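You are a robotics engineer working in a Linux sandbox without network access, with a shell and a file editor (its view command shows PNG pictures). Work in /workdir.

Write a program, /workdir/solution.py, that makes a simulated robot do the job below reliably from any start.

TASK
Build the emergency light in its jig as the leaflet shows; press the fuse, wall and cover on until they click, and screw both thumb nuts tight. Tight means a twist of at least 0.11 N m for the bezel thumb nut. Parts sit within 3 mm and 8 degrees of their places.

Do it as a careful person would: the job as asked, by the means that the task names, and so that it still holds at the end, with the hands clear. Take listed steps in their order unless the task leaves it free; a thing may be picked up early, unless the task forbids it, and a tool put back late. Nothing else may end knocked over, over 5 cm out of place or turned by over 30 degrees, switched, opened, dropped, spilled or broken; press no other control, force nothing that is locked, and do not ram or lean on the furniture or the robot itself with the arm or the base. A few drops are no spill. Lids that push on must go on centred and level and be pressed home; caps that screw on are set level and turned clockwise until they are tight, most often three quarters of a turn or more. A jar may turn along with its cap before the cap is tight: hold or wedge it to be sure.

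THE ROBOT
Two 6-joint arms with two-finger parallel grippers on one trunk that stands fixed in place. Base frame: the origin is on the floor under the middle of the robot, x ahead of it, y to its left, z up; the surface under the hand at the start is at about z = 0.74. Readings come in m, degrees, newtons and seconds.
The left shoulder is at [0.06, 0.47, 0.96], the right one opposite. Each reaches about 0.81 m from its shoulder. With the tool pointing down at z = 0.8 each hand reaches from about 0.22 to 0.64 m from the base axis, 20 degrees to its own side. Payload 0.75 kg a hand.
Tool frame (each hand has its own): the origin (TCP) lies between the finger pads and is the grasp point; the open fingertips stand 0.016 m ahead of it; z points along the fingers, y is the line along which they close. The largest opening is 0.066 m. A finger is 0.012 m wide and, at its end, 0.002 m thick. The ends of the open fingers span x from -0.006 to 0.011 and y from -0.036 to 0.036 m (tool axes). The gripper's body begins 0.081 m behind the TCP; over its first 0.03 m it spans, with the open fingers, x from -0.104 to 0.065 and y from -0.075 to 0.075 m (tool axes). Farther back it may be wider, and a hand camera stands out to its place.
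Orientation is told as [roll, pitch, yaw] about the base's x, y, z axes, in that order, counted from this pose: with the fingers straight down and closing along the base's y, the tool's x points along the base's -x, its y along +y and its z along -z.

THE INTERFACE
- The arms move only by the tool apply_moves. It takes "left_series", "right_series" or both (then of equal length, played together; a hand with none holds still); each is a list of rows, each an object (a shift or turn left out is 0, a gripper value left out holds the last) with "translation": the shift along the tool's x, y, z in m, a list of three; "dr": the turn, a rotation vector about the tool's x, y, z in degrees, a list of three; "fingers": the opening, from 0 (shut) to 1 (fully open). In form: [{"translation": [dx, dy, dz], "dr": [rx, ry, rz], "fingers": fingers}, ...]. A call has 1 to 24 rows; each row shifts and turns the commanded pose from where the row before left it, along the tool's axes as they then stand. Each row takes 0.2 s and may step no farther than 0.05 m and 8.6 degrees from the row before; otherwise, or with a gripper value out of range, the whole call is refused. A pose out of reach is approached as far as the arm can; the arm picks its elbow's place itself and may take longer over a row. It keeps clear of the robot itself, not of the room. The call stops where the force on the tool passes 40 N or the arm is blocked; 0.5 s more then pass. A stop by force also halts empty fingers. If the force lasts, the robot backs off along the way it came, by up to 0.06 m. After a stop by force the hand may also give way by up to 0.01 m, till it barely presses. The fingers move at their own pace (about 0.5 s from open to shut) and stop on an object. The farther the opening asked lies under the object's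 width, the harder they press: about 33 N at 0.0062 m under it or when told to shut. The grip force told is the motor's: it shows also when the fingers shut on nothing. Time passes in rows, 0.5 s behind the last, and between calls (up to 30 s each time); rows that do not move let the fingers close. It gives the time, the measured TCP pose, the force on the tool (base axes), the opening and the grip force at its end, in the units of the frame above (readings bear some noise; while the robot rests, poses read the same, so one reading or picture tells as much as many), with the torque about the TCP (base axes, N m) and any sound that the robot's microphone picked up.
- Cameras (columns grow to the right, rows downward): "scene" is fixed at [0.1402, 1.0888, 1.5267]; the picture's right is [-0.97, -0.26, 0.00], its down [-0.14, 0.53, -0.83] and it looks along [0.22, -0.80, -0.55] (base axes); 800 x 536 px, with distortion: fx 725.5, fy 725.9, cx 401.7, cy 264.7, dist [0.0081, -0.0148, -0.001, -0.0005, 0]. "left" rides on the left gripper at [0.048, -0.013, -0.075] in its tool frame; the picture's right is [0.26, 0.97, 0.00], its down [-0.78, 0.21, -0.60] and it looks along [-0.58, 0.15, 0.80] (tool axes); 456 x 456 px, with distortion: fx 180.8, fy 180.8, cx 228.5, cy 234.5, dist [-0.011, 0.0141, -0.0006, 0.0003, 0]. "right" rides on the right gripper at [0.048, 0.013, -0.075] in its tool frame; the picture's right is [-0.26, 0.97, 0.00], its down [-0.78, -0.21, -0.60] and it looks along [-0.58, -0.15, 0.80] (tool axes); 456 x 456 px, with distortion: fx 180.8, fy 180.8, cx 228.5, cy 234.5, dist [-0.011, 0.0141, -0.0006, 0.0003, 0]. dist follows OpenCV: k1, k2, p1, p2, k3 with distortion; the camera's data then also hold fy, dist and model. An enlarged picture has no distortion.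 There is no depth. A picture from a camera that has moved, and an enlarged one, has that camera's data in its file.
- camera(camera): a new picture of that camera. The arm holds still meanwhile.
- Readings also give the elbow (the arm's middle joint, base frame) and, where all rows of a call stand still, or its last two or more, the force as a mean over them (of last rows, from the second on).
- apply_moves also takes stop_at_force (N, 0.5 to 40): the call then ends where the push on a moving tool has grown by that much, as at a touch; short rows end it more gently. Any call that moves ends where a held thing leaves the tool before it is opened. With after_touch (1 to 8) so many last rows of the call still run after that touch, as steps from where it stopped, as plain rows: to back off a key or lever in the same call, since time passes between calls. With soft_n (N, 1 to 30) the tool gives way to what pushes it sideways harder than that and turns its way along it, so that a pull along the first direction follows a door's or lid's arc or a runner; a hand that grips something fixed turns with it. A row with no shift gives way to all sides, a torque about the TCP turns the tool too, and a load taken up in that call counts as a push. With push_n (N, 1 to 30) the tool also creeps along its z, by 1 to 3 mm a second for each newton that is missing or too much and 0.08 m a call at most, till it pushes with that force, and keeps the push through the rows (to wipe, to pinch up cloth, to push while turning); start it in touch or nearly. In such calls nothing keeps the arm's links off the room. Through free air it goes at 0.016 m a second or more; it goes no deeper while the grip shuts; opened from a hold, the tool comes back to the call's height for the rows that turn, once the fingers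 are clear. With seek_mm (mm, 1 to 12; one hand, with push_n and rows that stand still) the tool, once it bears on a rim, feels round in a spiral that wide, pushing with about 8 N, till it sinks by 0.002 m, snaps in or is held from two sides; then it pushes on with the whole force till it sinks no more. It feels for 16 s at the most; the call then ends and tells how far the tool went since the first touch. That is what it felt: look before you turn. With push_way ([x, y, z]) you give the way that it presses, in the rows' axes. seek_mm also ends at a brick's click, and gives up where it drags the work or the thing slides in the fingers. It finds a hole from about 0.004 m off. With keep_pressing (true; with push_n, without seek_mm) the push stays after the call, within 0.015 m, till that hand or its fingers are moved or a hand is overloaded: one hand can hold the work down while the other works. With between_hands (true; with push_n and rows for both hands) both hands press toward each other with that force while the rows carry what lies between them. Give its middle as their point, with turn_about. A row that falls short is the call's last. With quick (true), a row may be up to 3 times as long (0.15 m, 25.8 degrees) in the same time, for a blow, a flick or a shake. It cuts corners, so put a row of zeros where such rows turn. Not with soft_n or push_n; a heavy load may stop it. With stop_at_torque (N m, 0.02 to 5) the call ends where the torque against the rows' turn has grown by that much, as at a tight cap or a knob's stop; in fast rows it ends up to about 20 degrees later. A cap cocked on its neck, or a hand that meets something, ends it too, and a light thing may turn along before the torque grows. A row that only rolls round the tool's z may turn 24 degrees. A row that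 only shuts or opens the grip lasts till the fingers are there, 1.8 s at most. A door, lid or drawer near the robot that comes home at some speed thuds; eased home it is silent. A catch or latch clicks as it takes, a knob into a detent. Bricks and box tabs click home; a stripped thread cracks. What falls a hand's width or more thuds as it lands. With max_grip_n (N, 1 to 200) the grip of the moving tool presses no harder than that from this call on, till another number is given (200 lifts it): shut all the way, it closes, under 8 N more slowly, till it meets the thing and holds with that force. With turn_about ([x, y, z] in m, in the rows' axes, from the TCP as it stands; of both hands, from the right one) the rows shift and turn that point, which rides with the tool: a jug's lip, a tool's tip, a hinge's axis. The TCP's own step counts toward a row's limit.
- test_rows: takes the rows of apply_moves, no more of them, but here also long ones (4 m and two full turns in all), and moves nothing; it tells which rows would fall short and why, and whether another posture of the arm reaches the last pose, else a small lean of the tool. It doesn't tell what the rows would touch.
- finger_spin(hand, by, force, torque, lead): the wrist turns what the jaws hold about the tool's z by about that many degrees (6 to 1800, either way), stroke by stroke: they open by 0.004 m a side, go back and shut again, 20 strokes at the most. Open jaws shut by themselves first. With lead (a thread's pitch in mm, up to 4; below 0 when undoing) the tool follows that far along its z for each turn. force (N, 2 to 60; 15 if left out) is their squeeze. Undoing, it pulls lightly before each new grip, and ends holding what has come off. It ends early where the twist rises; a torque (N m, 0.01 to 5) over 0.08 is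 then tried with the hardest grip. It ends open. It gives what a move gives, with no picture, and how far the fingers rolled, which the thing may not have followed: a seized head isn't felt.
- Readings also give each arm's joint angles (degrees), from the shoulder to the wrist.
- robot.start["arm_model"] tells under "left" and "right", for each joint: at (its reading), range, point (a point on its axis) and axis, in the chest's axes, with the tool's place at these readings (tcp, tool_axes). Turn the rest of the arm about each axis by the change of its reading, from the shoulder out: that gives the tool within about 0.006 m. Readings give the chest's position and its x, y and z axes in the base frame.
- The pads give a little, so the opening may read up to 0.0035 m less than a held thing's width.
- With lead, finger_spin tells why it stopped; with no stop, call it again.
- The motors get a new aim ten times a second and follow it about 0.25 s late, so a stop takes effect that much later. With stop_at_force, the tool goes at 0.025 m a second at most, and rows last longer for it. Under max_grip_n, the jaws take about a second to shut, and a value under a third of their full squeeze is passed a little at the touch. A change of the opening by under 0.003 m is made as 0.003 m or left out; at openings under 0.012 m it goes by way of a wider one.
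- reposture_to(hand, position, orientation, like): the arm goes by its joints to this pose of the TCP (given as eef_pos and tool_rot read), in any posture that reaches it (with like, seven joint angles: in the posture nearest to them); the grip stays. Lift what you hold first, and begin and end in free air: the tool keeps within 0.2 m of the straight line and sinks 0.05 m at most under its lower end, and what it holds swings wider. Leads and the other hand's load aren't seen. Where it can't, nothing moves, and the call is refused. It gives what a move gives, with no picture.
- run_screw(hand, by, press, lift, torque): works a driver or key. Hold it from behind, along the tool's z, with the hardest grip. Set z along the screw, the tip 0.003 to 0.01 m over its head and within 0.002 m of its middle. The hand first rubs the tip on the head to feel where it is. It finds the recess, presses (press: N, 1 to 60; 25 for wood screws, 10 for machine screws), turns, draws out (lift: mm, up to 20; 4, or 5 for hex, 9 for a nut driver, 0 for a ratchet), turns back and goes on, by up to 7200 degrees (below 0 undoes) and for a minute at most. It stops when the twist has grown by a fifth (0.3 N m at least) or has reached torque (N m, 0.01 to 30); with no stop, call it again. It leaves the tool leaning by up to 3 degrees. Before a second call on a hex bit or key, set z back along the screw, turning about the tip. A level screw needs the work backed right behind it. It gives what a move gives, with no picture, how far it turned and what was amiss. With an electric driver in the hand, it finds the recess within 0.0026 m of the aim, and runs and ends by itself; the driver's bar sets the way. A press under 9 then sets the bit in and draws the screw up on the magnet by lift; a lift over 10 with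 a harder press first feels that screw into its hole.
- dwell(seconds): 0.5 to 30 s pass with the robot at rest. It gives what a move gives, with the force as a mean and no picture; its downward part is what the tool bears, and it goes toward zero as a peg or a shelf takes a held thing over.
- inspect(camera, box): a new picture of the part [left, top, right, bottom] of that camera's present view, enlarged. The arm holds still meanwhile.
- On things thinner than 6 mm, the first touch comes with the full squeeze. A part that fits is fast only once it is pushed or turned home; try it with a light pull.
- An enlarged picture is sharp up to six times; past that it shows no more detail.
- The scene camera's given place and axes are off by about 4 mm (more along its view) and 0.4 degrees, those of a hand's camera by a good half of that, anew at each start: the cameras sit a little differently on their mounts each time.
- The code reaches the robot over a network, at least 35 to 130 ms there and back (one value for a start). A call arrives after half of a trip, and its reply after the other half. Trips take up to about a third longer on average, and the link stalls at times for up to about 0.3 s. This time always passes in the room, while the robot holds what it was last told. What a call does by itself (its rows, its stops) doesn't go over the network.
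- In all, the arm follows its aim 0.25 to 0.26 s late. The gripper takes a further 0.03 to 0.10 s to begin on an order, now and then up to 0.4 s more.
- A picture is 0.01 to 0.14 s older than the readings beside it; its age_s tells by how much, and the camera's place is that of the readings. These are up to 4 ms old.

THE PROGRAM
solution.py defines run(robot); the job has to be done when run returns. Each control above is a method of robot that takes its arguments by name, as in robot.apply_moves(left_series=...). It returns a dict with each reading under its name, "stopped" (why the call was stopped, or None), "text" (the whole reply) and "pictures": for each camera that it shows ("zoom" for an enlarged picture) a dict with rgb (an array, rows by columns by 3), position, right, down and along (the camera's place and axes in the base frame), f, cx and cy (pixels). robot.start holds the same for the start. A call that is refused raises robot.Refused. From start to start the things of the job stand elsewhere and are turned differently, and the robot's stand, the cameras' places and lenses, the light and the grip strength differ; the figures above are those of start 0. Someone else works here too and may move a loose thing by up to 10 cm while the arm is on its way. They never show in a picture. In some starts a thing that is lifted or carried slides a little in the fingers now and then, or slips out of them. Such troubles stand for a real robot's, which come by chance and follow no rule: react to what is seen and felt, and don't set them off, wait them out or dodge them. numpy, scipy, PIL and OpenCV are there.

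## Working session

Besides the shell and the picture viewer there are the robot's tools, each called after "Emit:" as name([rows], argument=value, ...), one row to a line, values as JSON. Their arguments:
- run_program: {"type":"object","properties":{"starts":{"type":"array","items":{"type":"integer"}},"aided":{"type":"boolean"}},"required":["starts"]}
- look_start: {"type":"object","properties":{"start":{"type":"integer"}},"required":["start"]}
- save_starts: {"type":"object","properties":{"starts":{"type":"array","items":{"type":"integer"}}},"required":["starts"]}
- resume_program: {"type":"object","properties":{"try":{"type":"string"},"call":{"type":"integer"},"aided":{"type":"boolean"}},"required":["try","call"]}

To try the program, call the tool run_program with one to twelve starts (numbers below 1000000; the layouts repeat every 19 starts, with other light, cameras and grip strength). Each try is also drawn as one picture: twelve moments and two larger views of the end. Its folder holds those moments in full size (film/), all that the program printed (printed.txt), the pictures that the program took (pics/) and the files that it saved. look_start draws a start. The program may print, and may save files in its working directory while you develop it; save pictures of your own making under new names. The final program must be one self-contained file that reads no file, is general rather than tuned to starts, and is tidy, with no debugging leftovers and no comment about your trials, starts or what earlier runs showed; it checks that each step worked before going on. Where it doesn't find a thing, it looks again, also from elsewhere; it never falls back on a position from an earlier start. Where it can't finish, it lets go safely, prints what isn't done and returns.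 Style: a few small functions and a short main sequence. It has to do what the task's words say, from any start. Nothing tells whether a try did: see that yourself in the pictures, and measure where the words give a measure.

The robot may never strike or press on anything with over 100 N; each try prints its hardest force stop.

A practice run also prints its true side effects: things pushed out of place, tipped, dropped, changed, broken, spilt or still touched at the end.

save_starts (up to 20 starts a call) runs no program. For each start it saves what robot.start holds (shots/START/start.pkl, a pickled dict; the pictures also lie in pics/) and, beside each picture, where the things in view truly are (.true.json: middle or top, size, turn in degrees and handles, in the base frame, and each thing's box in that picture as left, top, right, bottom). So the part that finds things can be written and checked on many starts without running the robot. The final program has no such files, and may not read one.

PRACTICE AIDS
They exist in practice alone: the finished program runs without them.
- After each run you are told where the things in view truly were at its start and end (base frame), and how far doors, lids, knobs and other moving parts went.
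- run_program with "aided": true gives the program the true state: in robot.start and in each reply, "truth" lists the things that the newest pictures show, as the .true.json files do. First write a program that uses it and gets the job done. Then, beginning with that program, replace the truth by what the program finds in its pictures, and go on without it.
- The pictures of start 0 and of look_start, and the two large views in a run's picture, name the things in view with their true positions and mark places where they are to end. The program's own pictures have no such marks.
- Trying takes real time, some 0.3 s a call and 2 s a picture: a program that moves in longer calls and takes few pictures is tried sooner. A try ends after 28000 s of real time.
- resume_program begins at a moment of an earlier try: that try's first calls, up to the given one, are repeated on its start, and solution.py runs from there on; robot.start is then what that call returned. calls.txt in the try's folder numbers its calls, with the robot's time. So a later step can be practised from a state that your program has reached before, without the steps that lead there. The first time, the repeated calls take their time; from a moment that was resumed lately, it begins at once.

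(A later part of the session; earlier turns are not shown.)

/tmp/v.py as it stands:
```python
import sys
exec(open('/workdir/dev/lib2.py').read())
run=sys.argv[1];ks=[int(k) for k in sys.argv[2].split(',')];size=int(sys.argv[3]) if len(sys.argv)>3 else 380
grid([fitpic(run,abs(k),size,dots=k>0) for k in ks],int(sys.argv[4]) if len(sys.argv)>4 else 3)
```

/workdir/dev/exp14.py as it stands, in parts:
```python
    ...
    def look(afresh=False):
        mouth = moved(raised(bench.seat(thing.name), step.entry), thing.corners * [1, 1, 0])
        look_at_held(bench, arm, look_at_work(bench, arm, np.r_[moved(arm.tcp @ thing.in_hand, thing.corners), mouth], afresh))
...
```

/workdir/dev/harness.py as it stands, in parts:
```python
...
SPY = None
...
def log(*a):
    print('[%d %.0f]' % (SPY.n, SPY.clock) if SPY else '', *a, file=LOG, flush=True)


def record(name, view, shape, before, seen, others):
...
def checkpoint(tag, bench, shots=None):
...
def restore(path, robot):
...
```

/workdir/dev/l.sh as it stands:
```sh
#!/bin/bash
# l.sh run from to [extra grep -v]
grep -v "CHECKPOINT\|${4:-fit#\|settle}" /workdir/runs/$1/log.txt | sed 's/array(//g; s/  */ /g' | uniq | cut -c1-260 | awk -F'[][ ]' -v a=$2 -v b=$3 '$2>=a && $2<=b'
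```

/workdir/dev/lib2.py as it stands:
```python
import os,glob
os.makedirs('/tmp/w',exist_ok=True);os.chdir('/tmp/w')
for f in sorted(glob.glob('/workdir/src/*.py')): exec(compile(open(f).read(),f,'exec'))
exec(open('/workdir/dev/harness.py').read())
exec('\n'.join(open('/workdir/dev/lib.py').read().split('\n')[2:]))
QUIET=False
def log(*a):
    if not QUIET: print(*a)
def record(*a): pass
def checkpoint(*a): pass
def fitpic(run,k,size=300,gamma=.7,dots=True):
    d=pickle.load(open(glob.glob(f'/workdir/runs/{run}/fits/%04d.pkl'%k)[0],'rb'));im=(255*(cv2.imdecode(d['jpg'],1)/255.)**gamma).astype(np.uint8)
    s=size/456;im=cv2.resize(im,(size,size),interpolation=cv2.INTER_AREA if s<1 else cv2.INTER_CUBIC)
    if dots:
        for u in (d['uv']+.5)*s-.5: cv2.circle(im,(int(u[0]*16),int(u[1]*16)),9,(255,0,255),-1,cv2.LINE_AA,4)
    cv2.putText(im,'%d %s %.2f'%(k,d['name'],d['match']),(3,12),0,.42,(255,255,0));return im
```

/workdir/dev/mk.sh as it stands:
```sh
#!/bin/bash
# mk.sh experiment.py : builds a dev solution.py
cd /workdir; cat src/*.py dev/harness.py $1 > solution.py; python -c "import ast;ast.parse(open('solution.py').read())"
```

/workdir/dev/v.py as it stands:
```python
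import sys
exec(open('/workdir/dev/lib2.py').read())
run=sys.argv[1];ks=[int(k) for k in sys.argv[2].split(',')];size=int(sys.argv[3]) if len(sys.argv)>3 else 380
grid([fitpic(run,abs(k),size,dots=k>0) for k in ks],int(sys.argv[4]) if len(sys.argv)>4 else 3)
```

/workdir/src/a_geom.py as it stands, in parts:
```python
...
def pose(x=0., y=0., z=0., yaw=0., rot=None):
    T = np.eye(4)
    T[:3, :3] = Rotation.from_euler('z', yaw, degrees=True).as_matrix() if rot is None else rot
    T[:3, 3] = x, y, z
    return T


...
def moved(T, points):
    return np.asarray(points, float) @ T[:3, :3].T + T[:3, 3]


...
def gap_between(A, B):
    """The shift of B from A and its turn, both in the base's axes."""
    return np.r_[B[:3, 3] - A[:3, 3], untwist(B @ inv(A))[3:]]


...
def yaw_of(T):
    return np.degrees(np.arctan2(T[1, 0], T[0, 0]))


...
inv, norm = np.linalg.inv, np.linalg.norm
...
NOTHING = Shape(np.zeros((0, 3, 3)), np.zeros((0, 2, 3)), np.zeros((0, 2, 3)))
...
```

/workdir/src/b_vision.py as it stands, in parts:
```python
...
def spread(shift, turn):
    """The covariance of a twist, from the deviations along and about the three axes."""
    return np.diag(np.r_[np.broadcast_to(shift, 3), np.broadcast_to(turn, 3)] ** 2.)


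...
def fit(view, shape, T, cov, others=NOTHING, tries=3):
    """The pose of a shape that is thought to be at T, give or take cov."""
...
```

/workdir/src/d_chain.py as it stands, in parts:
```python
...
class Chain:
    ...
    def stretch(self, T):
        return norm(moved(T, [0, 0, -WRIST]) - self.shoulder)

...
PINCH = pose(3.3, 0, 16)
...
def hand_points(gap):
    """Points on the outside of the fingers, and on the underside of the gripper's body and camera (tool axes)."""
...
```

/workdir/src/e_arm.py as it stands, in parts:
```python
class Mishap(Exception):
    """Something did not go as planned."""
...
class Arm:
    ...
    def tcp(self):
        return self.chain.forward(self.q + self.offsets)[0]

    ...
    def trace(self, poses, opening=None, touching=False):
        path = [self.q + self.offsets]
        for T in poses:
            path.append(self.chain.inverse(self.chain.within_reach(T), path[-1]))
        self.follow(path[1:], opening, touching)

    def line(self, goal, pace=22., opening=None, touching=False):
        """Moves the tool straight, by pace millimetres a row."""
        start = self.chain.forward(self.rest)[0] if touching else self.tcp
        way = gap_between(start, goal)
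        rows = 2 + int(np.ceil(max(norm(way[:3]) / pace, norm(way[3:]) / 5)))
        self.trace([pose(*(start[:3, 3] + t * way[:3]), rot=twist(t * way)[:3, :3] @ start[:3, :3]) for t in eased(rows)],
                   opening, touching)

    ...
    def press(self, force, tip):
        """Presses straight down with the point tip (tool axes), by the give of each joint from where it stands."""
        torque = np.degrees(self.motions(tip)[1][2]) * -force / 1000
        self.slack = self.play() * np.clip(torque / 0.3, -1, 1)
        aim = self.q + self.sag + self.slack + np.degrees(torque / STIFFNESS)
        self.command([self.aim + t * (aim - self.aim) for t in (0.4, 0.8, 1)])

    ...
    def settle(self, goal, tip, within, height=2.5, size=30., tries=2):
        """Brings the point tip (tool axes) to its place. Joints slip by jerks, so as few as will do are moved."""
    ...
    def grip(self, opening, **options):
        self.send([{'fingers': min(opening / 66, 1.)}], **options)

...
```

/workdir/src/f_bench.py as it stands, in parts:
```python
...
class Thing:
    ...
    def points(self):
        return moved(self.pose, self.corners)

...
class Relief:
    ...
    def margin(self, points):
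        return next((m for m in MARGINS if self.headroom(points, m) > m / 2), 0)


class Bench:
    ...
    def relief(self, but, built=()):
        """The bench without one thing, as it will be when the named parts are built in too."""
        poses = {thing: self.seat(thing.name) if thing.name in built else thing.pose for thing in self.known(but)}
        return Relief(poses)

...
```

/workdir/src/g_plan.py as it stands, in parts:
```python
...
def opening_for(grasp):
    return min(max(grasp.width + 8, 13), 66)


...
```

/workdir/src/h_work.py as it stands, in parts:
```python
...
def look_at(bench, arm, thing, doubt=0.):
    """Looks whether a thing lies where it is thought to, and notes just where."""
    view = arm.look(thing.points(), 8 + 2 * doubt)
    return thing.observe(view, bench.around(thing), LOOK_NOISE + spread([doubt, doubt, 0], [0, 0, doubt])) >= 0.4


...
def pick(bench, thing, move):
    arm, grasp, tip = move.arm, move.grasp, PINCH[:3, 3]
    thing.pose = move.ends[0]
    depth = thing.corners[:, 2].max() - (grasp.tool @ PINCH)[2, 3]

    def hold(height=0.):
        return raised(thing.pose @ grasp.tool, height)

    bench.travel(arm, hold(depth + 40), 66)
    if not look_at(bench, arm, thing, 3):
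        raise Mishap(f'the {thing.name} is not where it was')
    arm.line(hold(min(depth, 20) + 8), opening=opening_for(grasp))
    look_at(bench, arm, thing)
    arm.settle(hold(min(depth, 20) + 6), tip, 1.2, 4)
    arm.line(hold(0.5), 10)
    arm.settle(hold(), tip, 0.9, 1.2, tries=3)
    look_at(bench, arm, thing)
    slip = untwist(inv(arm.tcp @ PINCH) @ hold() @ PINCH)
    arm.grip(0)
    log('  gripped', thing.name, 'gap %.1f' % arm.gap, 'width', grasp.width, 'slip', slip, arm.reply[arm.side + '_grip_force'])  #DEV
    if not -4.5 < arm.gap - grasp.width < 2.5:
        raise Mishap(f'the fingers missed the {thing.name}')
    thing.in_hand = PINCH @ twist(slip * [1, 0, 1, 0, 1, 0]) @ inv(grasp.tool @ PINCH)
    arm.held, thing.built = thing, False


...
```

```bash
cd /workdir && cat runs/029_start0/log.txt | cut -c1-220 | head -20; dev/l.sh 024_start0 370 420 zzz | grep -n -A14 "PLAN cover" | cut -c1-200; python dev/v.py 029_start0 0,1,-1 456 3
```

```text
[334 0] PLAN cover left cost 3.1 direct 3.1 lean 20 grasp [-18.     0.     9.71] 0 to [479.33  16.09 809.38] -90 stretch [511, 560] room [[8, 8], [4, 8]]
[334 0] PLAN cover left cost 3.1 direct 3.1 lean 20 grasp [-18.     0.     9.71] 0 to [479.33  16.09 809.38] -90 stretch [511, 560] room [[8, 8], [4, 8]]
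[337 472]   fit#0 cover m=0.52 n=976 d=[-0.99  0.13 -0.58  0.01 -0.12 -0.15]
[339 474]   fit#1 cover m=0.48 n=1009 d=[ 0.1  -0.36 -0.56  0.06  0.05 -0.04]
[339 474]    settle [-0.43 -0.56 -0.73  0.07  0.14 -0.06] [-2.44  0.13  0.27 -0.11]
[340 476]    settle [-4.98 -0.05 -8.22  0.2   0.38  0.1 ] [-10.95   0.38   0.72   0.19]
[341 477]    settle [-5.49 -0.19 -8.14  0.4   0.42  0.19] [-10.85   0.76   0.8    0.35]
[342 479] TEXT apply_moves ['stopped in row 2 (left hand): the force on the tool passed its limit at 40 N (the readings are from after the stop); the commanded pose is now the measured one'] None
Traceback (most recent call last):
  File "solution.py", line 1550, in run
    dev_run(spy)
    ~~~~~~~^^^^^
  File "solution.py", line 1563, in dev_run
    fit_part(bench,'cover')
    ~~~~~~~~^^^^^^^^^^^^^^^
  File "solution.py", line 1418, in fit_part
    pick(bench, thing, move)
    ~~~~^^^^^^^^^^^^^^^^^^^^
  File "solution.py", line 1307, in pick
    arm.settle(hold(), tip, 0.9, 1.2, tries=3)
21:[384 526] PLAN cover left cost 2.7 direct 2.7 lean 20 grasp [-18. 0. 9.71] 0 to [478.7 16.49 810.9 ] -90 stretch [511, 559] room [[8, 8], [8, 8]]
22-[387 536] fit#36 cover m=0.51 n=985 d=[-1.05 0.36 -0.6 -0.01 -0.09 -0.16]
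23-[389 538] fit#37 cover m=0.47 n=1021 d=[ 0.07 -0.58 -0.5 0.05 -0.01 -0.01]
24-[389 538] settle [ 0. -0.58 -0.11 -0.04 -0.19 0.15] [-0.37 -0.08 -0.36 0.29]
25-[390 540] settle [-1.68 0.21 -0.77 0.02 0.11 -0.04] [-1.03 0.04 0.21 -0.08]
26-[391 540] settle [ 0.05 0.16 0.76 -0.53 -0.12 -0.11] [ 1.01 -1.02 -0.23 -0.2 ]
27-[392 540] fit#38 cover m=0.53 n=954 d=[ 0.06 0.14 -0.24 -0.03 0.07 -0.01]
28-[393 542] gripped cover gap 51.5 width 50.2 slip [-0.14 1.24 -0.92 -0.21 -0.91 0.3 ] 33.7
29-[397 548] fit#39 work m=0.00 n=0 d=[ 0. 0. 0. 0. 0. -0.]
30-[397 548] fit#40 held cover m=0.55 n=901 d=[-0.5 0.19 -0.02 0.27 -1.06 0.38]
31-[397 548] held [0.55, 0.51] [ 0.25 0.18 -0.07 -0.2 0.16 0.18]
32-[399 550] fit#41 work m=0.00 n=0 d=[ 0. 0. 0. -0. -0. -0.]
33-[399 550] fit#42 held cover m=0.52 n=958 d=[ 0.27 0.05 -0.3 0.03 -0.11 -0.01]
34-[399 550] held [0.52, 0.51] [ 0.6 0.03 0.04 -0.38 1.2 -0.17]
35-[399 550] settle [-0.55 -0.59 -0.75 0.14 0.14 -0.17] [-2.06 0.12 0.11 -0.14]
```

View /tmp/a.png

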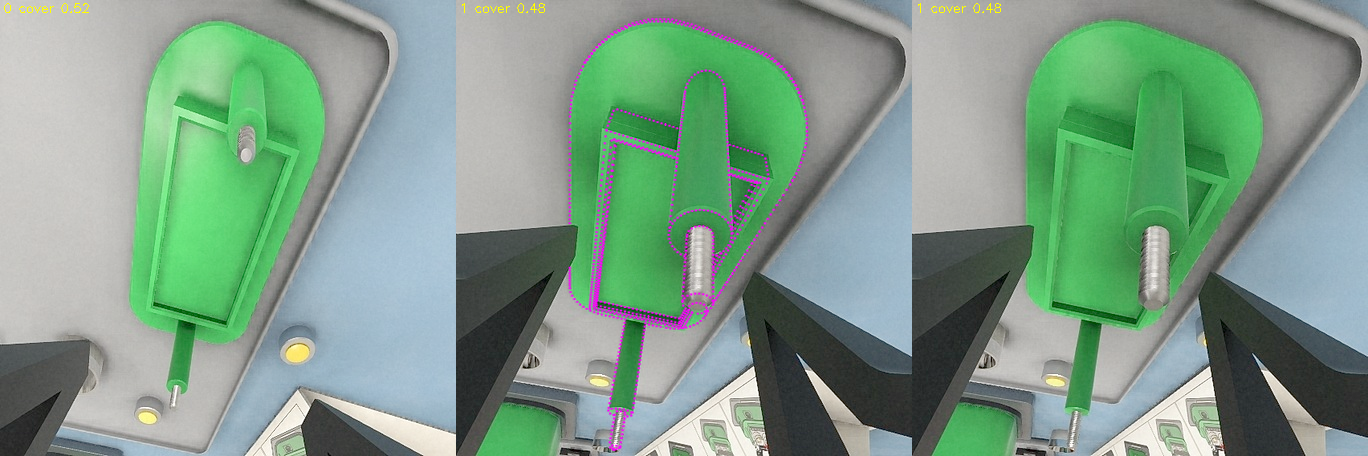

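View /workdir/runs/029_start0/film.png

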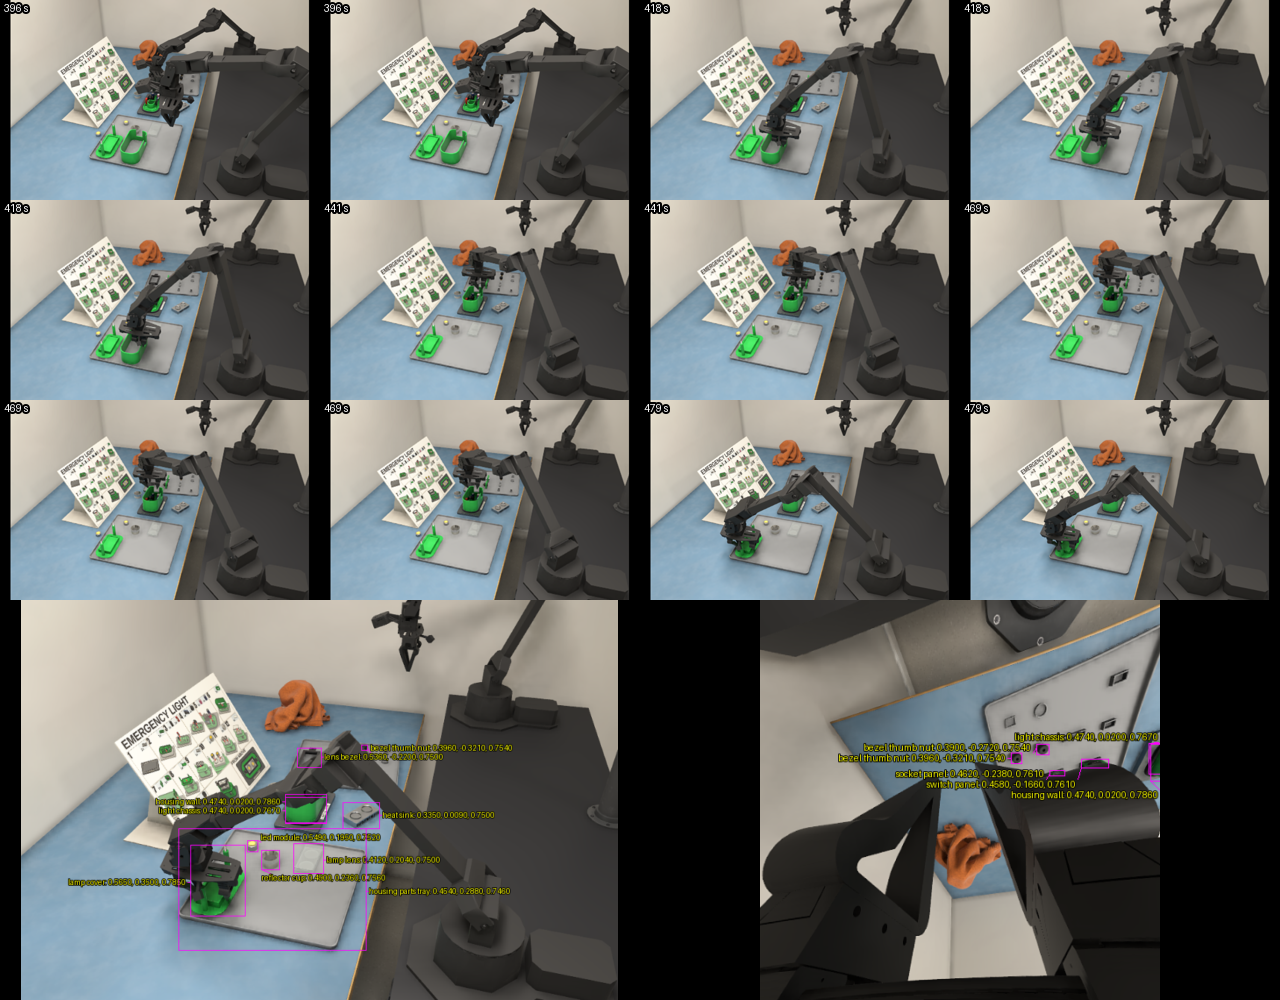

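```bash
cd /workdir && python - <<'EOF'
p='src/h_work.py'; s=open(p).read()
a=s.index("    arm.line(hold(min(depth, 20) + 8), opening=opening_for(grasp))");b=s.index("    arm.settle(hold(), tip, 0.9, 1.2, tries=3)")
s=s[:a]+"""    relief, openings = bench.relief(thing), [min(opening_for(grasp) + more, 66) for more in (10, 5, 0)]
    opening = max(openings, key=lambda gap: min(relief.margin(moved(hold(), hand_points(gap)[0])), 4))
    for attempt in range(4):
        arm.line(hold(min(depth, 20) + 8), opening=opening, touching=attempt > 0)
        look_at(bench, arm, thing, attempt)
        arm.settle(hold(min(depth, 20) + 6), tip, 1.2, 4)
        arm.line(hold(0.5), 10)
        log('   down', opening, gap_between(hold() @ PINCH, arm.tcp @ PINCH))  #DEV
        if (arm.tcp - hold())[2, 3] < 5:
            break
    else:
        raise Mishap(f'the fingers do not get down beside the {thing.name}')
"""+s[b:]
open(p,'w').write(s)
EOF
dev/mk.sh dev/exp14.py
```

```text
(no output)
```

Emit:
resume_program(try="028_start0", call=334, aided=true)

```text
start 0: the program ran to its end; ended at 574 s after 70 calls; force stops 0; side effects: el nut0 is still touched; picture: runs/030_start0/film.png
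truly, at the start (base frame, m): light chassis middle [0.346, 0.35, 0.759], turned -90.0 degrees; heat sink middle [0.335, 0.009, 0.75], turned -120.0 degrees; lamp lens middle [0.412, 0.204, 0.75], turned -90.0 degrees; reflector cup middle [0.49, 0.236, 0.756], turned -90.0 degrees; led module middle [0.639, 0.294, 0.748], turned 173.0 degrees; reflector cup middle [0.575, -0.04, 0.752], turned 43.0 degrees; led module middle [0.549, 0.195, 0.752], turned 0.0 degrees; lens bezel middle [0.538, -0.22, 0.75], turned -84.0 degrees; red battery contact middle [0.376, -0.154, 0.763], turned -84.0 degrees; black battery contact middle [0.308, -0.161, 0.763], turned -84.0 degrees; changeover relay middle [0.321, -0.217, 0.762], turned -84.0 degrees; charger board middle [0.384, -0.21, 0.757], turned -84.0 degrees; capacitor middle [0.327, -0.274, 0.757], turned -84.0 degrees; switch panel middle [0.46, -0.165, 0.761], turned -84.0 degrees; housing wall middle [0.454, 0.35, 0.772], turned -90.0 degrees; lamp cover middle [0.562, 0.35, 0.785], turned -90.0 degrees
truly, at the end (base frame, m): light chassis middle [0.474, 0.02, 0.767], turned -90.0 degrees; heat sink middle [0.335, 0.009, 0.75], turned -120.0 degrees; lamp lens middle [0.412, 0.204, 0.75], turned -90.0 degrees; reflector cup middle [0.49, 0.236, 0.756], turned -90.0 degrees; led module middle [0.639, 0.294, 0.748], turned 173.0 degrees; reflector cup middle [0.575, -0.04, 0.752], turned 43.0 degrees; led module middle [0.549, 0.195, 0.752], turned 0.0 degrees; lens bezel middle [0.474, 0.019, 0.875], turned -89.0 degrees; red battery contact middle [0.494, 0.043, 0.777], turned -90.0 degrees; black battery contact middle [0.454, 0.043, 0.777], turned 90.0 degrees; changeover relay middle [0.488, 0.008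, 0.776], turned -90.0 degrees; charger board middle [0.453, 0.008, 0.771], turned -90.0 degrees; capacitor middle [0.488, -0.028, 0.771], turned -118.0 degrees; switch panel middle [0.456, -0.167, 0.761], turned -84.0 degrees; socket panel middle [0.46, -0.239, 0.761], turned -84.0 degrees; housing wall middle [0.474, 0.02, 0.786], turned -90.0 degrees
END calls 404 clock 573.5 real 115 cpu 25
```

```bash
cd /workdir; dev/l.sh 030_start0 334 540 settle | cut -c1-180
```

```text
[334 0] PLAN cover left cost 3.1 direct 3.1 lean 20 grasp [-18. 0. 9.71] 0 to [479.33 16.09 809.38] -90 stretch [511, 560] room [[8, 8], [4, 8]]
[337 472] fit#0 cover m=0.52 n=980 d=[-1.15 0.21 -0.71 0.01 -0.06 -0.11]
[339 475] fit#1 cover m=0.50 n=1032 d=[ 0.05 -0.53 -0.39 0.08 -0.04 -0.05]
[340 476] down 66 [ 1.3 0.6 0.14 -0.03 -0.16 0.37]
[342 477] fit#2 cover m=0.54 n=955 d=[ 0.22 -0.04 -0.2 -0.03 0.08 -0. ]
[343 479] gripped cover gap 51.5 width 50.2 slip [-0.07 1.84 -0.41 -0.19 0.25 0.02] 32.8
[347 485] fit#3 work m=0.00 n=0 d=[ 0. 0. 0. 0. 0. -0.]
[347 485] fit#4 held cover m=0.50 n=885 d=[ 0.07 0.33 -0.02 0.14 0.17 0.72]
[347 485] held [0.5, 0.49] [ 0.43 0.46 -0.41 0.12 0.2 0.71]
[349 487] fit#5 work m=0.54 n=35 d=[ 0.09 -0.22 -0.17 0. -0.02 0.09]
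[349 487] fit#6 held cover m=0.52 n=949 d=[-0. 0.07 0.01 0.03 0.01 0.04]
[349 487] held [0.52, 0.51] [-0.01 0.09 0.02 0.05 0.01 0.05]
[351 493] at [ 0.73 -0.04 2.14 -0.08 -0.46 0.12] [9.1, -9.6, -2.6]
[352 495] at [ 1.82 -0.47 2.01 -0.47 -0.55 0.16] [13.8, -9.8, 1.9]
[353 496] at [ 1.49 -0.19 1.26 -0.57 -0.64 0.2 ] [8.4, -6.3, 10.5]
[353 496] INSERT cover 1.2598674570900812 attempt 0
[354 496] fit#7 work m=0.73 n=28 d=[-0.24 -0.02 -0.09 0. -0.01 0.02]
[354 496] fit#8 held cover m=0.50 n=914 d=[-0.11 0.02 0.01 0.06 0.15 0. ]
[354 496] held [0.5, 0.49] [ 0.2 0.08 -0.46 0.01 0.23 -0.04]
[355 498] TEXT apply_moves ['heard: snap'] 'snap'
[358 502] fit#9 work m=0.31 n=817 d=[ 0.29 0.21 0.48 0.06 0. -0.17]
[358 502] fit#10 seated cover m=0.49 n=1004 d=[ 0.2 -0.18 0.01 -0.01 -0.22 0.45]
[358 502] seated [(0.49, [ 0.2 , -0.18, 0.01, -0.01, -0.22, 0.45])), (0.49, [ 0.23, -0.18, 0.03, -0.02, -0.23, 0.45])), (0.5, [ 0.27, -0.18, -0.01, -0.01, -0.23, 0.46]))] None ([47
[358 502] RESULT cover off 0.3
[358 502] PLAN bezel right cost 3.9 direct 3.9 lean 35 grasp [0. 0. 5.37] 180 to [479.13 16.09 868.01] -90 stretch [510, 564] room [[8, 8], [4, 8]]
[362 517] fit#11 bezel m=0.74 n=708 d=[-0.51 -2.31 0.37 -0.17 0.01 0.06]
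[364 519] fit#12 bezel m=0.78 n=808 d=[ 0.03 -0.18 0.33 -0.01 -0.02 -0. ]
[366 521] down 66 [ 0.63 0.65 2.57 0.12 -0.42 0.34]
[368 522] fit#13 bezel m=0.81 n=831 d=[ 0.11 0. 0.07 -0.03 0.03 0.01]
[369 524] gripped bezel gap 50.7 width 51.8 slip [ 0.03 1.04 0.26 -0.09 0.27 -0.22] 32.8
[373 530] fit#14 work m=0.54 n=223 d=[-0.6 0.07 1. 0.19 0.22 0.01]
[373 530] fit#15 held bezel m=0.77 n=742 d=[ 0.07 0.13 -6.1 -0.05 -2.11 -0.03]
[373 530] held [0.46, 0.77] [ 0.07 0.13 -6.1 -0.05 -2.11 -0.03]
[375 532] fit#16 work m=0.61 n=181 d=[-0.17 0.17 0.02 0.03 0. -0.03]
[375 532] fit#17 held bezel m=0.74 n=742 d=[-0.05 0.02 -0.07 -0.09 0.05 0.06]
[375 532] held [0.74, 0.74] [-0.06 0.02 -0.08 -0.11 0.06 0.06]
[377 538] at [-0.59 0.31 12.13 0.06 -0.26 -0.11] [-14.0, -12.0, -0.7]
[378 541] at [-0.47 1.25 0.37 0.36 -0.35 0.42] [-8.5, -5.9, 3.2]
[378 541] INSERT bezel 0.3678320220084288 attempt 0
[379 541] fit#18 work m=0.51 n=239 d=[ 0.03 -0.03 0.33 -0.01 0.07 0. ]
[379 541] fit#19 held bezel m=0.76 n=702 d=[ 0.09 0.06 0.06 0.26 -0.4 -0.13]
[379 541] held [0.76, 0.76] [ 0.11 0.07 0.06 0.32 -0.41 -0.15]
[383 546] fit#20 work m=0.40 n=382 d=[-0.47 -0.21 -0.1 -0. 0.04 0.08]
[383 546] fit#21 seated bezel m=0.76 n=675 d=[-0.17 0.5 -0.29 -0.05 -0.02 0.5 ]
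[383 546] seated [(0.76, [-0.17, 0.5 , -0.29, -0.05, -0.02, 0.5 ])), (0.77, [-0.22, 0.51, -0.36, -0.07, -0.02, 0.53])), (0.77, [-0.25, 0.53, -0.39, 0.01, -0.01, 0.51]))] ([474., 19
[383 546] RESULT bezel off 0.3
[383 546] PLAN right nut right cost 1.1 direct 1.1 lean 15 grasp [0. 0. 9.29] 0 to [479.01 -39.41 880.16] 45 stretch [337, 565] room [[8, 8], [8, 8]]
[386 552] fit#22 right nut m=0.88 n=339 d=[-2.45 0.81 0.21 0.01 -0.04 -0.12]
[388 554] fit#23 right nut m=0.90 n=392 d=[ 0.02 0.15 0.11 0.01 -0.02 0.68]
[390 557] down 35.8 [ 1.57 0.26 1.95 0.13 -0.36 -0.25]
[392 558] fit#24 right nut m=0.92 n=414 d=[-0.02 -0.13 0.19 0.01 0. -0.23]
[393 559] gripped right nut gap 16.3 width 17.8 slip [-0.42 0.02 -1.37 -0. -0.06 -0.18] 32.7
[396 563] fit#25 work m=0.48 n=288 d=[ 0.69 -0.57 1.6 0.18 0.17 0.12]
[396 563] fit#26 held right nut m=0.82 n=198 d=[ 0.01 -0.01 -0.16 0.09 0.24 -0. ]
[396 563] held [0.82, 0.83] [ 0.14 -0.05 -0.36 0.09 0.35 0.02]
[398 565] fit#27 work m=0.62 n=153 d=[ 0.1 -0.06 0.15 -0.01 0. 0.26]
[398 565] fit#28 held right nut m=0.85 n=301 d=[-0.07 -0. 0.21 -0.06 -0.11 0.01]
[398 565] held [0.85, 0.85] [-0.23 0.01 0.42 -0.16 -0.19 0.05]
[400 571] at [-0.57 0.09 6.41 0.04 -0.04 0.15] [-3.8, -4.3, 0.1]
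[401 571] fit#29 work m=0.78 n=28 d=[ 0. 0.21 0.09 0.03 -0.01 -0.05]
[401 571] fit#30 held right nut m=0.87 n=357 d=[-0.04 0.04 -0.02 0.05 0.09 -0.01]
[401 571] held [0.87, 0.87] [-0.07 0.08 -0. 0.16 0.14 -0.11]
[402 572] at [-0.28 0.29 4.68 0.09 0.02 0.09] [10.7, 12.0, 11.5]
[403 574] at [-0.28 0.09 4.68 0.09 0.02 0.09] [4.3, 4.2, 11.0]
[404 574] fit#31 work m=0.00 n=0 d=[ 0. 0. 0. -0. 0. 0.]
[404 574] fit#32 held right nut m=0.87 n=357 d=[ 0.04 0.03 0.04 0.11 -0.14 0. ]
[404 574] held [0.87, 0.87] [ 0.02 0.1 0.09 0.3 -0.24 -0.01]
```

```bash
cd /workdir && cat > dev/exp15.py <<'EOF'
LIMIT=900
def dev_run(robot):
    bench,_,_=restore('/workdir/runs/030_start0/ck_on.pkl',robot)
    arm=bench.arms[1]; thing=arm.held; tip=PINCH[:3,3]
    thing.pose=arm.tcp@thing.in_hand
    G=inv(thing.in_hand)
    seat=bench.seat(thing.name)
    yaw0=yaw_of(thing.pose)
    def at(turn,dz=0):
        return pose(*thing.pose[:2,3],thing.pose[2,3]+dz,yaw0+turn)@G
    log('stretch',[arm.chain.stretch(at(t)) for t in (-60,-40,0,40,60)])
    def tell(tag,turn):
        d=arm.rest-arm.offsets-arm.q
        log(tag,'miss',gap_between(at(turn)@PINCH,arm.tcp@PINCH),'defl',d,'F',arm.reply['right_ft_force'],'M',arm.reply['right_moment'],'gap %.1f'%arm.gap,arm.reply['right_grip_force'])
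    arm.press(0,tip)
    arm.grip(26,max_grip_n=12)
    arm.held=None
    for k in range(24):
        arm.trace([at(t) for t in np.linspace(0 if k==0 else -40,40,11)[1:]],touching=True)
        arm.settle(at(40),tip,0.9,1.5,tries=1)
        if k%2==0:
            view=arm.look(thing.points())
            seen=fit(view,thing.shape,thing.pose,spread([1,1,1],0.5))
            record('nut',view,thing.shape,thing.pose,seen,NOTHING)
            if seen.match>0.5: thing.pose=pose(*seen.pose[:3,3],yaw0)
            log('NUT',k,thing.pose[:3,3]-seat[:3,3],[ (t['name'],t['centre'],t['yaw']) for t in SPY.last.get('truth') or [] if 'nut' in t['name'] or 'bezel' in t['name']])
        checkpoint('s%d'%k,bench)
        arm.grip(0)
        tell('grip',40)
        for a,b in ((40,0),(0,-40)):
            arm.trace([at(t,-1) for t in np.linspace(a,b,6)[1:]],touching=True)
            tell('turn',b)
        d=arm.rest-arm.offsets-arm.q
        arm.grip(26)
        if abs(d[5])>1.2: break
EOF
dev/mk.sh dev/exp15.py
```

```text
(no output)
```

Emit:
resume_program(try="030_start0", call=404, aided=true)

```text
start 0: the program ran to its end; ended at 808 s after 146 calls; force stops 0; side effects: none; picture: runs/031_start0/film.png
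truly, at the start (base frame, m): light chassis middle [0.346, 0.35, 0.759], turned -90.0 degrees; heat sink middle [0.335, 0.009, 0.75], turned -120.0 degrees; lamp lens middle [0.412, 0.204, 0.75], turned -90.0 degrees; reflector cup middle [0.49, 0.236, 0.756], turned -90.0 degrees; led module middle [0.639, 0.294, 0.748], turned 173.0 degrees; reflector cup middle [0.575, -0.04, 0.752], turned 43.0 degrees; led module middle [0.549, 0.195, 0.752], turned 0.0 degrees; lens bezel middle [0.538, -0.22, 0.75], turned -84.0 degrees; red battery contact middle [0.376, -0.154, 0.763], turned -84.0 degrees; black battery contact middle [0.308, -0.161, 0.763], turned -84.0 degrees; changeover relay middle [0.321, -0.217, 0.762], turned -84.0 degrees; charger board middle [0.384, -0.21, 0.757], turned -84.0 degrees; capacitor middle [0.327, -0.274, 0.757], turned -84.0 degrees; switch panel middle [0.46, -0.165, 0.761], turned -84.0 degrees; housing wall middle [0.454, 0.35, 0.772], turned -90.0 degrees; lamp cover middle [0.562, 0.35, 0.785], turned -90.0 degrees
truly, at the end (base frame, m): light chassis middle [0.474, 0.02, 0.767], turned -90.0 degrees; heat sink middle [0.335, 0.009, 0.75], turned -120.0 degrees; lamp lens middle [0.412, 0.204, 0.75], turned -90.0 degrees; reflector cup middle [0.49, 0.236, 0.756], turned -90.0 degrees; led module middle [0.639, 0.294, 0.748], turned 173.0 degrees; reflector cup middle [0.576, -0.041, 0.752], turned 43.0 degrees; led module middle [0.549, 0.195, 0.752], turned 0.0 degrees; lens bezel middle [0.559, 0.027, 0.754], turned -89.0 degrees; red battery contact middle [0.494, 0.043, 0.777], turned -90.0 degrees; black battery contact middle [0.454, 0.043, 0.777], turned 90.0 degrees; changeover relay middle [0.488, 0.009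, 0.776], turned -90.0 degrees; charger board middle [0.453, 0.008, 0.771], turned -90.0 degrees; capacitor middle [0.488, -0.028, 0.771], turned -118.0 degrees; switch panel middle [0.456, -0.167, 0.761], turned -84.0 degrees; socket panel middle [0.461, -0.239, 0.761], turned -84.0 degrees; housing wall middle [0.474, 0.02, 0.786], turned -90.0 degrees
END calls 550 clock 808.3 real 217 cpu 5
```

```bash
cd /workdir; dev/l.sh 031_start0 404 840 | cut -c1-200 | head -70
```

```text
[404 0] stretch [np.float64(593.8561902866549), np.float64(579.3229345927833), np.float64(565.8398118978504), np.float64(578.2116300913966), np.float64(592.3951794079322)]
[409 580] NUT 0 [0.38 0.47 4.89] [('lens bezel', [0.559, 0.027, 0.754], -89.0)]
[410 581] grip miss [-0.32 2.59 -0.66 0.39 -0.19 -0.3 ] defl [-0.22 -0.53 0.88 -0.05 -0.14 -0.51] F [-1.3, -0.7, 2.8] M [0.09, 0.02, 0.02] gap 16.9 9.2
[411 583] turn miss [ 0.77 1.62 -0.37 0.04 -0.09 -0.11] defl [-0.09 -0.37 0.78 0.09 -0.32 -0.21] F [16.2, 17.4, -0.5] M [-0.11, 0.28, -0.01] gap 16.9 10.1
[412 584] turn miss [ 0.81 0.19 -0.37 -0.05 -0.07 -0.4 ] defl [-0.01 -0.3 0.68 0.15 -0.44 -0.34] F [-12.0, -13.2, -0.5] M [0.33, -0.13, 0.07] gap 16.9 9.9
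[415 590] grip miss [-0.45 0.14 -0.18 -0.18 0.16 -0.12] defl [-0.06 -0.19 0.35 0.07 -0.37 -0.25] F [-11.2, -10.5, -0.3] M [0.25, -0.12, -0.08] gap 16.9 9.7
[416 592] turn miss [ 0.8 0.85 0.32 -0.17 0.12 -0.31] defl [-0.04 -0.5 1.22 0.12 -0.92 -0.37] F [10.6, 10.3, -0.4] M [0.05, 0.12, -0.02] gap 16.9 9.9
[417 594] turn miss [-0.04 0.12 -0.37 0.03 0.14 -0.37] defl [ 0.01 -0.17 0.47 -0.07 -0.42 -0.29] F [-12.6, -14.3, -0.7] M [0.28, -0.12, 0.08] gap 16.9 9.4
[420 598] NUT 2 [0.39 0.52 4.6 ] [('lens bezel', [0.559, 0.027, 0.754], -89.0)]
[421 600] grip miss [-0.43 -0.43 0.71 -0.26 0.36 0.24] defl [ 0.04 -0.39 0.86 -0.07 -0.95 0.11] F [-2.9, -2.8, -0.1] M [-0.22, 0.03, 0.01] gap 16.9 10.2
[422 602] turn miss [ 1.18 0.18 0.92 0.11 0.11 -0.06] defl [ 0.13 -0.21 0.75 -0.18 -0.54 0.1 ] F [13.7, 14.1, 1.6] M [-0.13, 0.32, 0.0] gap 16.9 10.6
[423 603] turn miss [-0.19 -0.02 0.51 0.02 0.23 -0.17] defl [ 0.05 -0.13 0.57 -0.2 -0.59 -0. ] F [-12.8, -15.5, -0.1] M [0.24, -0.11, 0.06] gap 16.9 9.7
[426 609] grip miss [-0.3 1.06 0.51 -0.27 0.27 0.11] defl [-0.1 -0.65 1.36 0.06 -1.08 -0.19] F [-4.6, -4.4, 0.4] M [-0.18, -0.01, -0.05] gap 16.9 9.8
[427 611] turn miss [0.66 0.87 0.42 0.04 0.18 0.34] defl [ 0.08 -0.36 0.95 -0.28 -0.69 0.47] F [15.8, 15.6, 1.4] M [-0.13, 0.29, 0.03] gap 16.9 9.9
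[428 612] turn miss [ 0.36 0.03 0.32 0.23 0.05 -0.32] defl [ 0.07 0.04 0.18 -0.15 -0.12 -0.22] F [-10.7, -13.7, 0.4] M [0.28, -0.01, 0.06] gap 16.9 9.8
[431 616] NUT 4 [0.34 0.39 4.3 ] [('lens bezel', [0.559, 0.027, 0.754], -89.0)]
[432 618] grip miss [ 0.19 1.14 1.62 -0.08 0.15 0.19] defl [-0.04 -0.48 1.17 -0.04 -0.87 -0.01] F [-12.3, -11.1, 0.6] M [0.21, -0.15, -0.06] gap 16.9 9.5
[433 620] turn miss [0.34 0.97 1.43 0.25 0.1 0.37] defl [ 0.09 -0.08 0.59 -0.38 -0.41 0.51] F [2.7, 2.6, -3.4] M [0.22, -0.16, 0.02] gap 16.9 9.5
[434 622] turn miss [ 0.42 0.18 1.42 -0.06 0.03 -0.2 ] defl [ 0. -0.22 0.89 0.02 -0.75 -0.06] F [-9.7, -11.8, -0.7] M [0.25, -0.05, 0.05] gap 16.9 9.7
[438 628] grip miss [-0.54 0.9 -0.19 -0.27 0.27 0.21] defl [-0.05 -0.03 0.03 -0.16 -0.08 0.06] F [-4.7, -4.9, 0.9] M [0.11, 0.07, -0.02] gap 16.9 10.1
[439 630] turn miss [-0.72 0.48 -0.17 0.25 -0.03 0.14] defl [-0.02 0.27 -0.37 -0.19 0.31 0.15] F [-1.6, -2.2, -5.1] M [0.33, -0.13, 0.03] gap 16.9 10.2
[440 632] turn miss [-0.18 0.13 -0.27 0.42 0.06 0.03] defl [ 0.1 0.37 -0.55 -0.33 0.48 0.06] F [-10.9, -13.6, 0.0] M [0.26, -0.1, 0.04] gap 16.9 9.2
[444 637] NUT 6 [0.36 0.21 3.84] [('lens bezel', [0.559, 0.027, 0.754], -89.0)]
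[445 639] grip miss [ 0.73 1.63 -2.22 0.31 0.01 0.06] defl [ 0.03 -0.82 0.99 -0.26 -0.38 0.3 ] F [10.7, 8.4, 6.4] M [-0.28, 0.21, 0.06] gap 16.9 9.4
[446 640] turn miss [ 0.25 1.13 -2.62 0.18 0.04 0.14] defl [ 0.01 -0.23 0.08 -0.2 0.24 0.18] F [16.1, 15.7, -0.3] M [-0.18, 0.3, 0.0] gap 16.9 9.6
[447 642] turn miss [-0.21 0.42 -2.13 0.11 0.44 0.25] defl [ 0.12 -0.27 0.37 -0.49 -0.23 0.46] F [-12.1, -14.9, 0.9] M [0.33, -0.13, 0.04] gap 16.9 10.3
[451 649] grip miss [ 0.44 0.52 -0.83 -0.07 0.25 0.21] defl [ 0.09 -0.36 0.53 -0.26 -0.38 0.26] F [17.0, 17.4, -0.1] M [-0.23, 0.16, 0.05] gap 16.9 9.7
[452 650] turn miss [-0.52 0.41 -1.12 0.11 0.25 0.17] defl [ 0.04 -0.08 0.14 -0.32 -0.15 0.26] F [10.6, 11.7, 0.2] M [-0.09, 0.18, 0.04] gap 16.9 9.1
[453 652] turn miss [-0.26 0.18 -1.12 0.31 0.25 0.1 ] defl [ 0.12 0.12 -0.22 -0.43 0.21 0.22] F [-12.1, -14.7, -0.4] M [0.26, -0.01, 0.09] gap 16.9 10.4
[456 656] NUT 8 [0.34 0.26 3.45] [('lens bezel', [0.559, 0.027, 0.754], -89.0)]
[457 658] grip miss [0.41 0.29 0.78 0.32 0.11 0.18] defl [ 0.13 -0.04 0.09 -0.38 0.02 0.35] F [-10.2, -9.4, -0.1] M [0.21, -0.14, -0.04] gap 16.9 10.1
[458 660] turn miss [0.66 0.38 0.68 0.18 0.04 0.24] defl [ 0.1 -0.05 0.39 -0.25 -0.24 0.39] F [8.0, 6.7, -1.1] M [0.23, 0.01, 0.02] gap 16.9 9.8
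[459 661] turn miss [-0.49 0.2 0.37 0.2 0.45 -0.02] defl [ 0.12 -0.09 0.5 -0.52 -0.51 0.23] F [-11.8, -14.7, -0.3] M [0.3, -0.08, 0.08] gap 16.9 9.9
[463 668] grip miss [ 0.1 1.41 -0.13 0.02 0.14 0.28] defl [-0.05 -0.13 0.16 -0.19 0.07 0.31] F [-5.1, -6.0, 1.3] M [0.15, -0.02, 0.0] gap 16.9 9.8
[464 670] turn miss [ 0.51 1.12 -0.32 0.32 -0.11 0.14] defl [ 0.03 -0. 0.08 -0.2 0.22 0.19] F [15.1, 14.7, 0.1] M [-0.11, 0.31, 0.01] gap 16.9 9.8
[465 671] turn miss [ 0.25 0.44 -0.22 0.33 -0.05 0.1 ] defl [ 0.07 0.21 -0.27 -0.2 0.36 0.12] F [-10.5, -13.6, 0.0] M [0.3, -0.12, 0.06] gap 16.9 9.5
[468 675] NUT 10 [0.55 0.23 2.95] [('lens bezel', [0.559, 0.027, 0.754], -89.0)]
[469 677] grip miss [-0.7 -0.31 -0.33 0.22 0.12 0.08] defl [ 0.09 0.23 -0.62 -0.3 0.42 0.27] F [-6.0, -6.4, 0.3] M [-0.25, -0.03, -0.01] gap 16.9 9.3
[470 679] turn miss [ 0.29 0.24 0.38 0.32 -0.11 0.24] defl [ 0.08 0.24 -0.23 -0.24 0.29 0.36] F [12.9, 13.8, 2.2] M [-0.19, 0.31, 0.0] gap 16.9 9.7
[471 680] turn miss [-0.89 0.23 -0.52 0.52 0.06 0.85] defl [ 0.12 0.74 -1.29 -0.54 1.07 0.84] F [-13.8, -15.2, -0.4] M [0.21, -0.06, 0.07] gap 16.9 10.1
[475 687] grip miss [-0.09 2.79 -0.01 0.59 -0.21 0.4 ] defl [-0.11 -0.71 1.43 -0.29 -0.81 0.16] F [-15.0, -14.1, -0.8] M [0.3, -0.12, -0.06] gap 16.9 9.8
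[476 689] turn miss [ 1.02 2.1 -0.13 0.18 0.18 0.17] defl [ 0.04 -0.59 1.26 -0.32 -0.66 0.25] F [1.8, 2.9, -2.4] M [0.31, -0.13, 0.02] gap 16.9 9.9
[477 691] turn miss [ 1.04 0.45 -0.03 0.33 -0.05 -0.2 ] defl [ 0.11 -0.02 0.21 -0.16 0.08 -0.1 ] F [-11.4, -14.2, -0.3] M [0.27, -0.09, 0.09] gap 16.9 9.5
[481 696] NUT 12 [0.33 0.36 2.63] [('lens bezel', [0.559, 0.027, 0.754], -89.0)]
[482 698] grip miss [-0.2 1.42 0.49 0.06 0.52 0.49] defl [ 0.08 -0.79 1.43 -0.52 -1.15 0.55] F [1.3, 1.4, 3.2] M [-0.21, -0.01, 0.0] gap 16.9 9.2
[483 699] turn miss [1.34 1.07 0.79 0.18 0.18 0.27] defl [ 0.14 -0.41 1.11 -0.38 -0.68 0.47] F [5.1, 4.9, -1.3] M [0.17, 0.06, -0.03] gap 16.9 9.9
[484 701] turn miss [1.05 0.26 0.49 0.11 0.34 0.06] defl [ 0.19 -0.42 1.14 -0.42 -0.79 0.42] F [-8.9, -11.8, 0.5] M [0.2, -0.01, 0.05] gap 16.9 9.6
[487 706] grip miss [-0.15 0.01 -1.11 0.04 0.33 0.53] defl [ 0.12 -0.36 0.46 -0.36 -0.43 0.62] F [-1.2, -0.8, 1.7] M [-0.24, 0.03, 0.0] gap 16.9 9.8
[488 708] turn miss [ 2.17 0.6 -0.12 -0.03 0.39 -0.03] defl [ 0.22 -0.82 1.73 -0.33 -1.21 0.23] F [14.2, 13.9, 0.6] M [-0.08, 0.32, 0.01] gap 16.9 9.5
[489 710] turn miss [ 0.37 0.31 -0.92 -0.1 0.63 0.01] defl [ 0.16 -0.75 1.53 -0.5 -1.21 0.43] F [-13.6, -14.7, 1.2] M [0.31, -0.06, 0.12] gap 16.9 10.1
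[493 715] NUT 14 [0.5 0.47 2.24] [('lens bezel', [0.559, 0.027, 0.754], -89.0)]
[494 716] grip miss [ 0.39 0.28 8.19 0.34 0.3 -0.16] defl [-0. 0.48 0.53 -0.01 -0.51 -0.38] F [13.4, 11.9, 2.1] M [-0.11, 0.19, 0.04] gap 16.7 9.8
[495 718] turn miss [ 2.08 0.75 8.21 0.53 -0.6 -0.01] defl [ 0.08 0.52 0.67 0.05 -0.39 0.06] F [6.2, 6.3, 1.4] M [0.19, 0.03, 0.02] gap 16.9 10.3
[496 719] turn miss [ 2.48 0.41 7.5 0.38 -0.74 -0.09] defl [ 0.04 0.4 0.73 0.32 -0.37 0. ] F [-11.5, -14.6, 4.1] M [0.18, 0.0, 0.07] gap 16.9 10.0
[499 725] grip miss [-0.41 0.49 1.18 0. -0.05 0.13] defl [-0.07 0.03 0.16 0.03 -0.16 0.03] F [-10.5, -9.9, -0.4] M [0.17, -0.12, -0.04] gap 16.9 9.8
[500 727] turn miss [ 0.4 0.65 1.19 0.11 -0.31 -0.04] defl [-0.08 0.15 0.09 0.18 0.05 -0.14] F [11.2, 11.3, -0.8] M [0.02, 0.18, 0.02] gap 16.9 9.5
[501 729] turn miss [ 0.09 0.17 0.68 0.14 -0.06 0.05] defl [ 0.02 0.16 0.02 -0.06 -0.01 0.08] F [-12.8, -14.9, -0.5] M [0.2, -0.07, 0.06] gap 16.9 9.5
[504 733] NUT 16 [0.54 0.33 1.84] [('lens bezel', [0.559, 0.027, 0.754], -89.0)]
[505 735] grip miss [-0.21 -0.1 1.97 -0.08 0.15 0.18] defl [ 0.03 -0.11 0.52 -0.06 -0.61 0.12] F [0.2, -0.3, 2.5] M [-0.3, 0.1, -0.01] gap 16.9 9.3
[506 737] turn miss [ 0.26 0.48 1.98 0.11 -0.31 0.06] defl [-0.06 0.24 0.08 0.15 -0.03 -0.02] F [7.6, 7.6, -0.2] M [0.21, 0.09, 0.03] gap 16.9 10.1
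[507 738] turn miss [-0.8 0.35 1.58 0.25 -0.25 0.28] defl [-0.08 0.62 -0.71 0.01 0.48 0.11] F [-12.0, -13.7, -0.3] M [0.28, -0.08, 0.08] gap 16.9 10.2
[510 744] grip miss [ 0.05 0.2 2.27 -0.1 -0.04 0.03] defl [-0.05 -0.06 0.56 0.13 -0.53 -0.12] F [-6.4, -5.8, 1.8] M [-0.17, -0.03, -0.02] gap 16.9 10.0
[511 746] turn miss [ 0.04 0.26 1.78 0.04 -0.23 -0.14] defl [-0.08 0.22 0.1 0.21 -0.13 -0.25] F [12.9, 14.5, 0.9] M [-0.12, 0.32, -0.02] gap 16.9 9.5
[512 747] turn miss [-0.82 0.34 1.88 0.24 -0.15 0.28] defl [-0.05 0.55 -0.5 -0.07 0.28 0.18] F [-11.9, -14.2, -0.6] M [0.24, 0.0, 0.04] gap 16.9 9.4
[516 752] NUT 18 [0.19 0.34 1.35] [('lens bezel', [0.559, 0.027, 0.754], -89.0)]
[517 754] grip miss [-0.45 3.05 -1.03 0.09 -0.16 0.3 ] defl [-0.15 -0.42 0.44 -0.4 0.09 0.3 ] F [-13.7, -12.1, 0.0] M [0.31, -0.17, -0.08] gap 16.9 9.8
[518 756] turn miss [ 0.05 1.46 -1.31 0.39 -0.04 0.26] defl [ 0.01 -0.01 -0.1 -0.33 0.41 0.33] F [6.2, 6.5, -0.8] M [0.3, -0.19, 0.03] gap 16.9 9.6
[519 757] turn miss [-0.66 0.22 -0.62 0.51 0.16 0.25] defl [ 0.12 0.48 -0.82 -0.51 0.68 0.3 ] F [-10.8, -14.4, 0.5] M [0.26, -0.16, 0.06] gap 16.9 9.8
[523 764] grip miss [-0.36 0.89 0.48 0.23 0.21 0.21] defl [-0.06 -0.12 0.35 -0.01 -0.24 0.07] F [-10.1, -8.1, 0.0] M [0.15, -0.01, -0.03] gap 16.9 10.2
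[524 766] turn miss [ 0.1 0.7 0.38 0.18 -0.24 -0.01] defl [-0.06 0.18 -0.11 0.07 0.23 -0.09] F [7.8, 8.1, -2.2] M [0.1, 0.14, 0.0] gap 16.9 10.0
```

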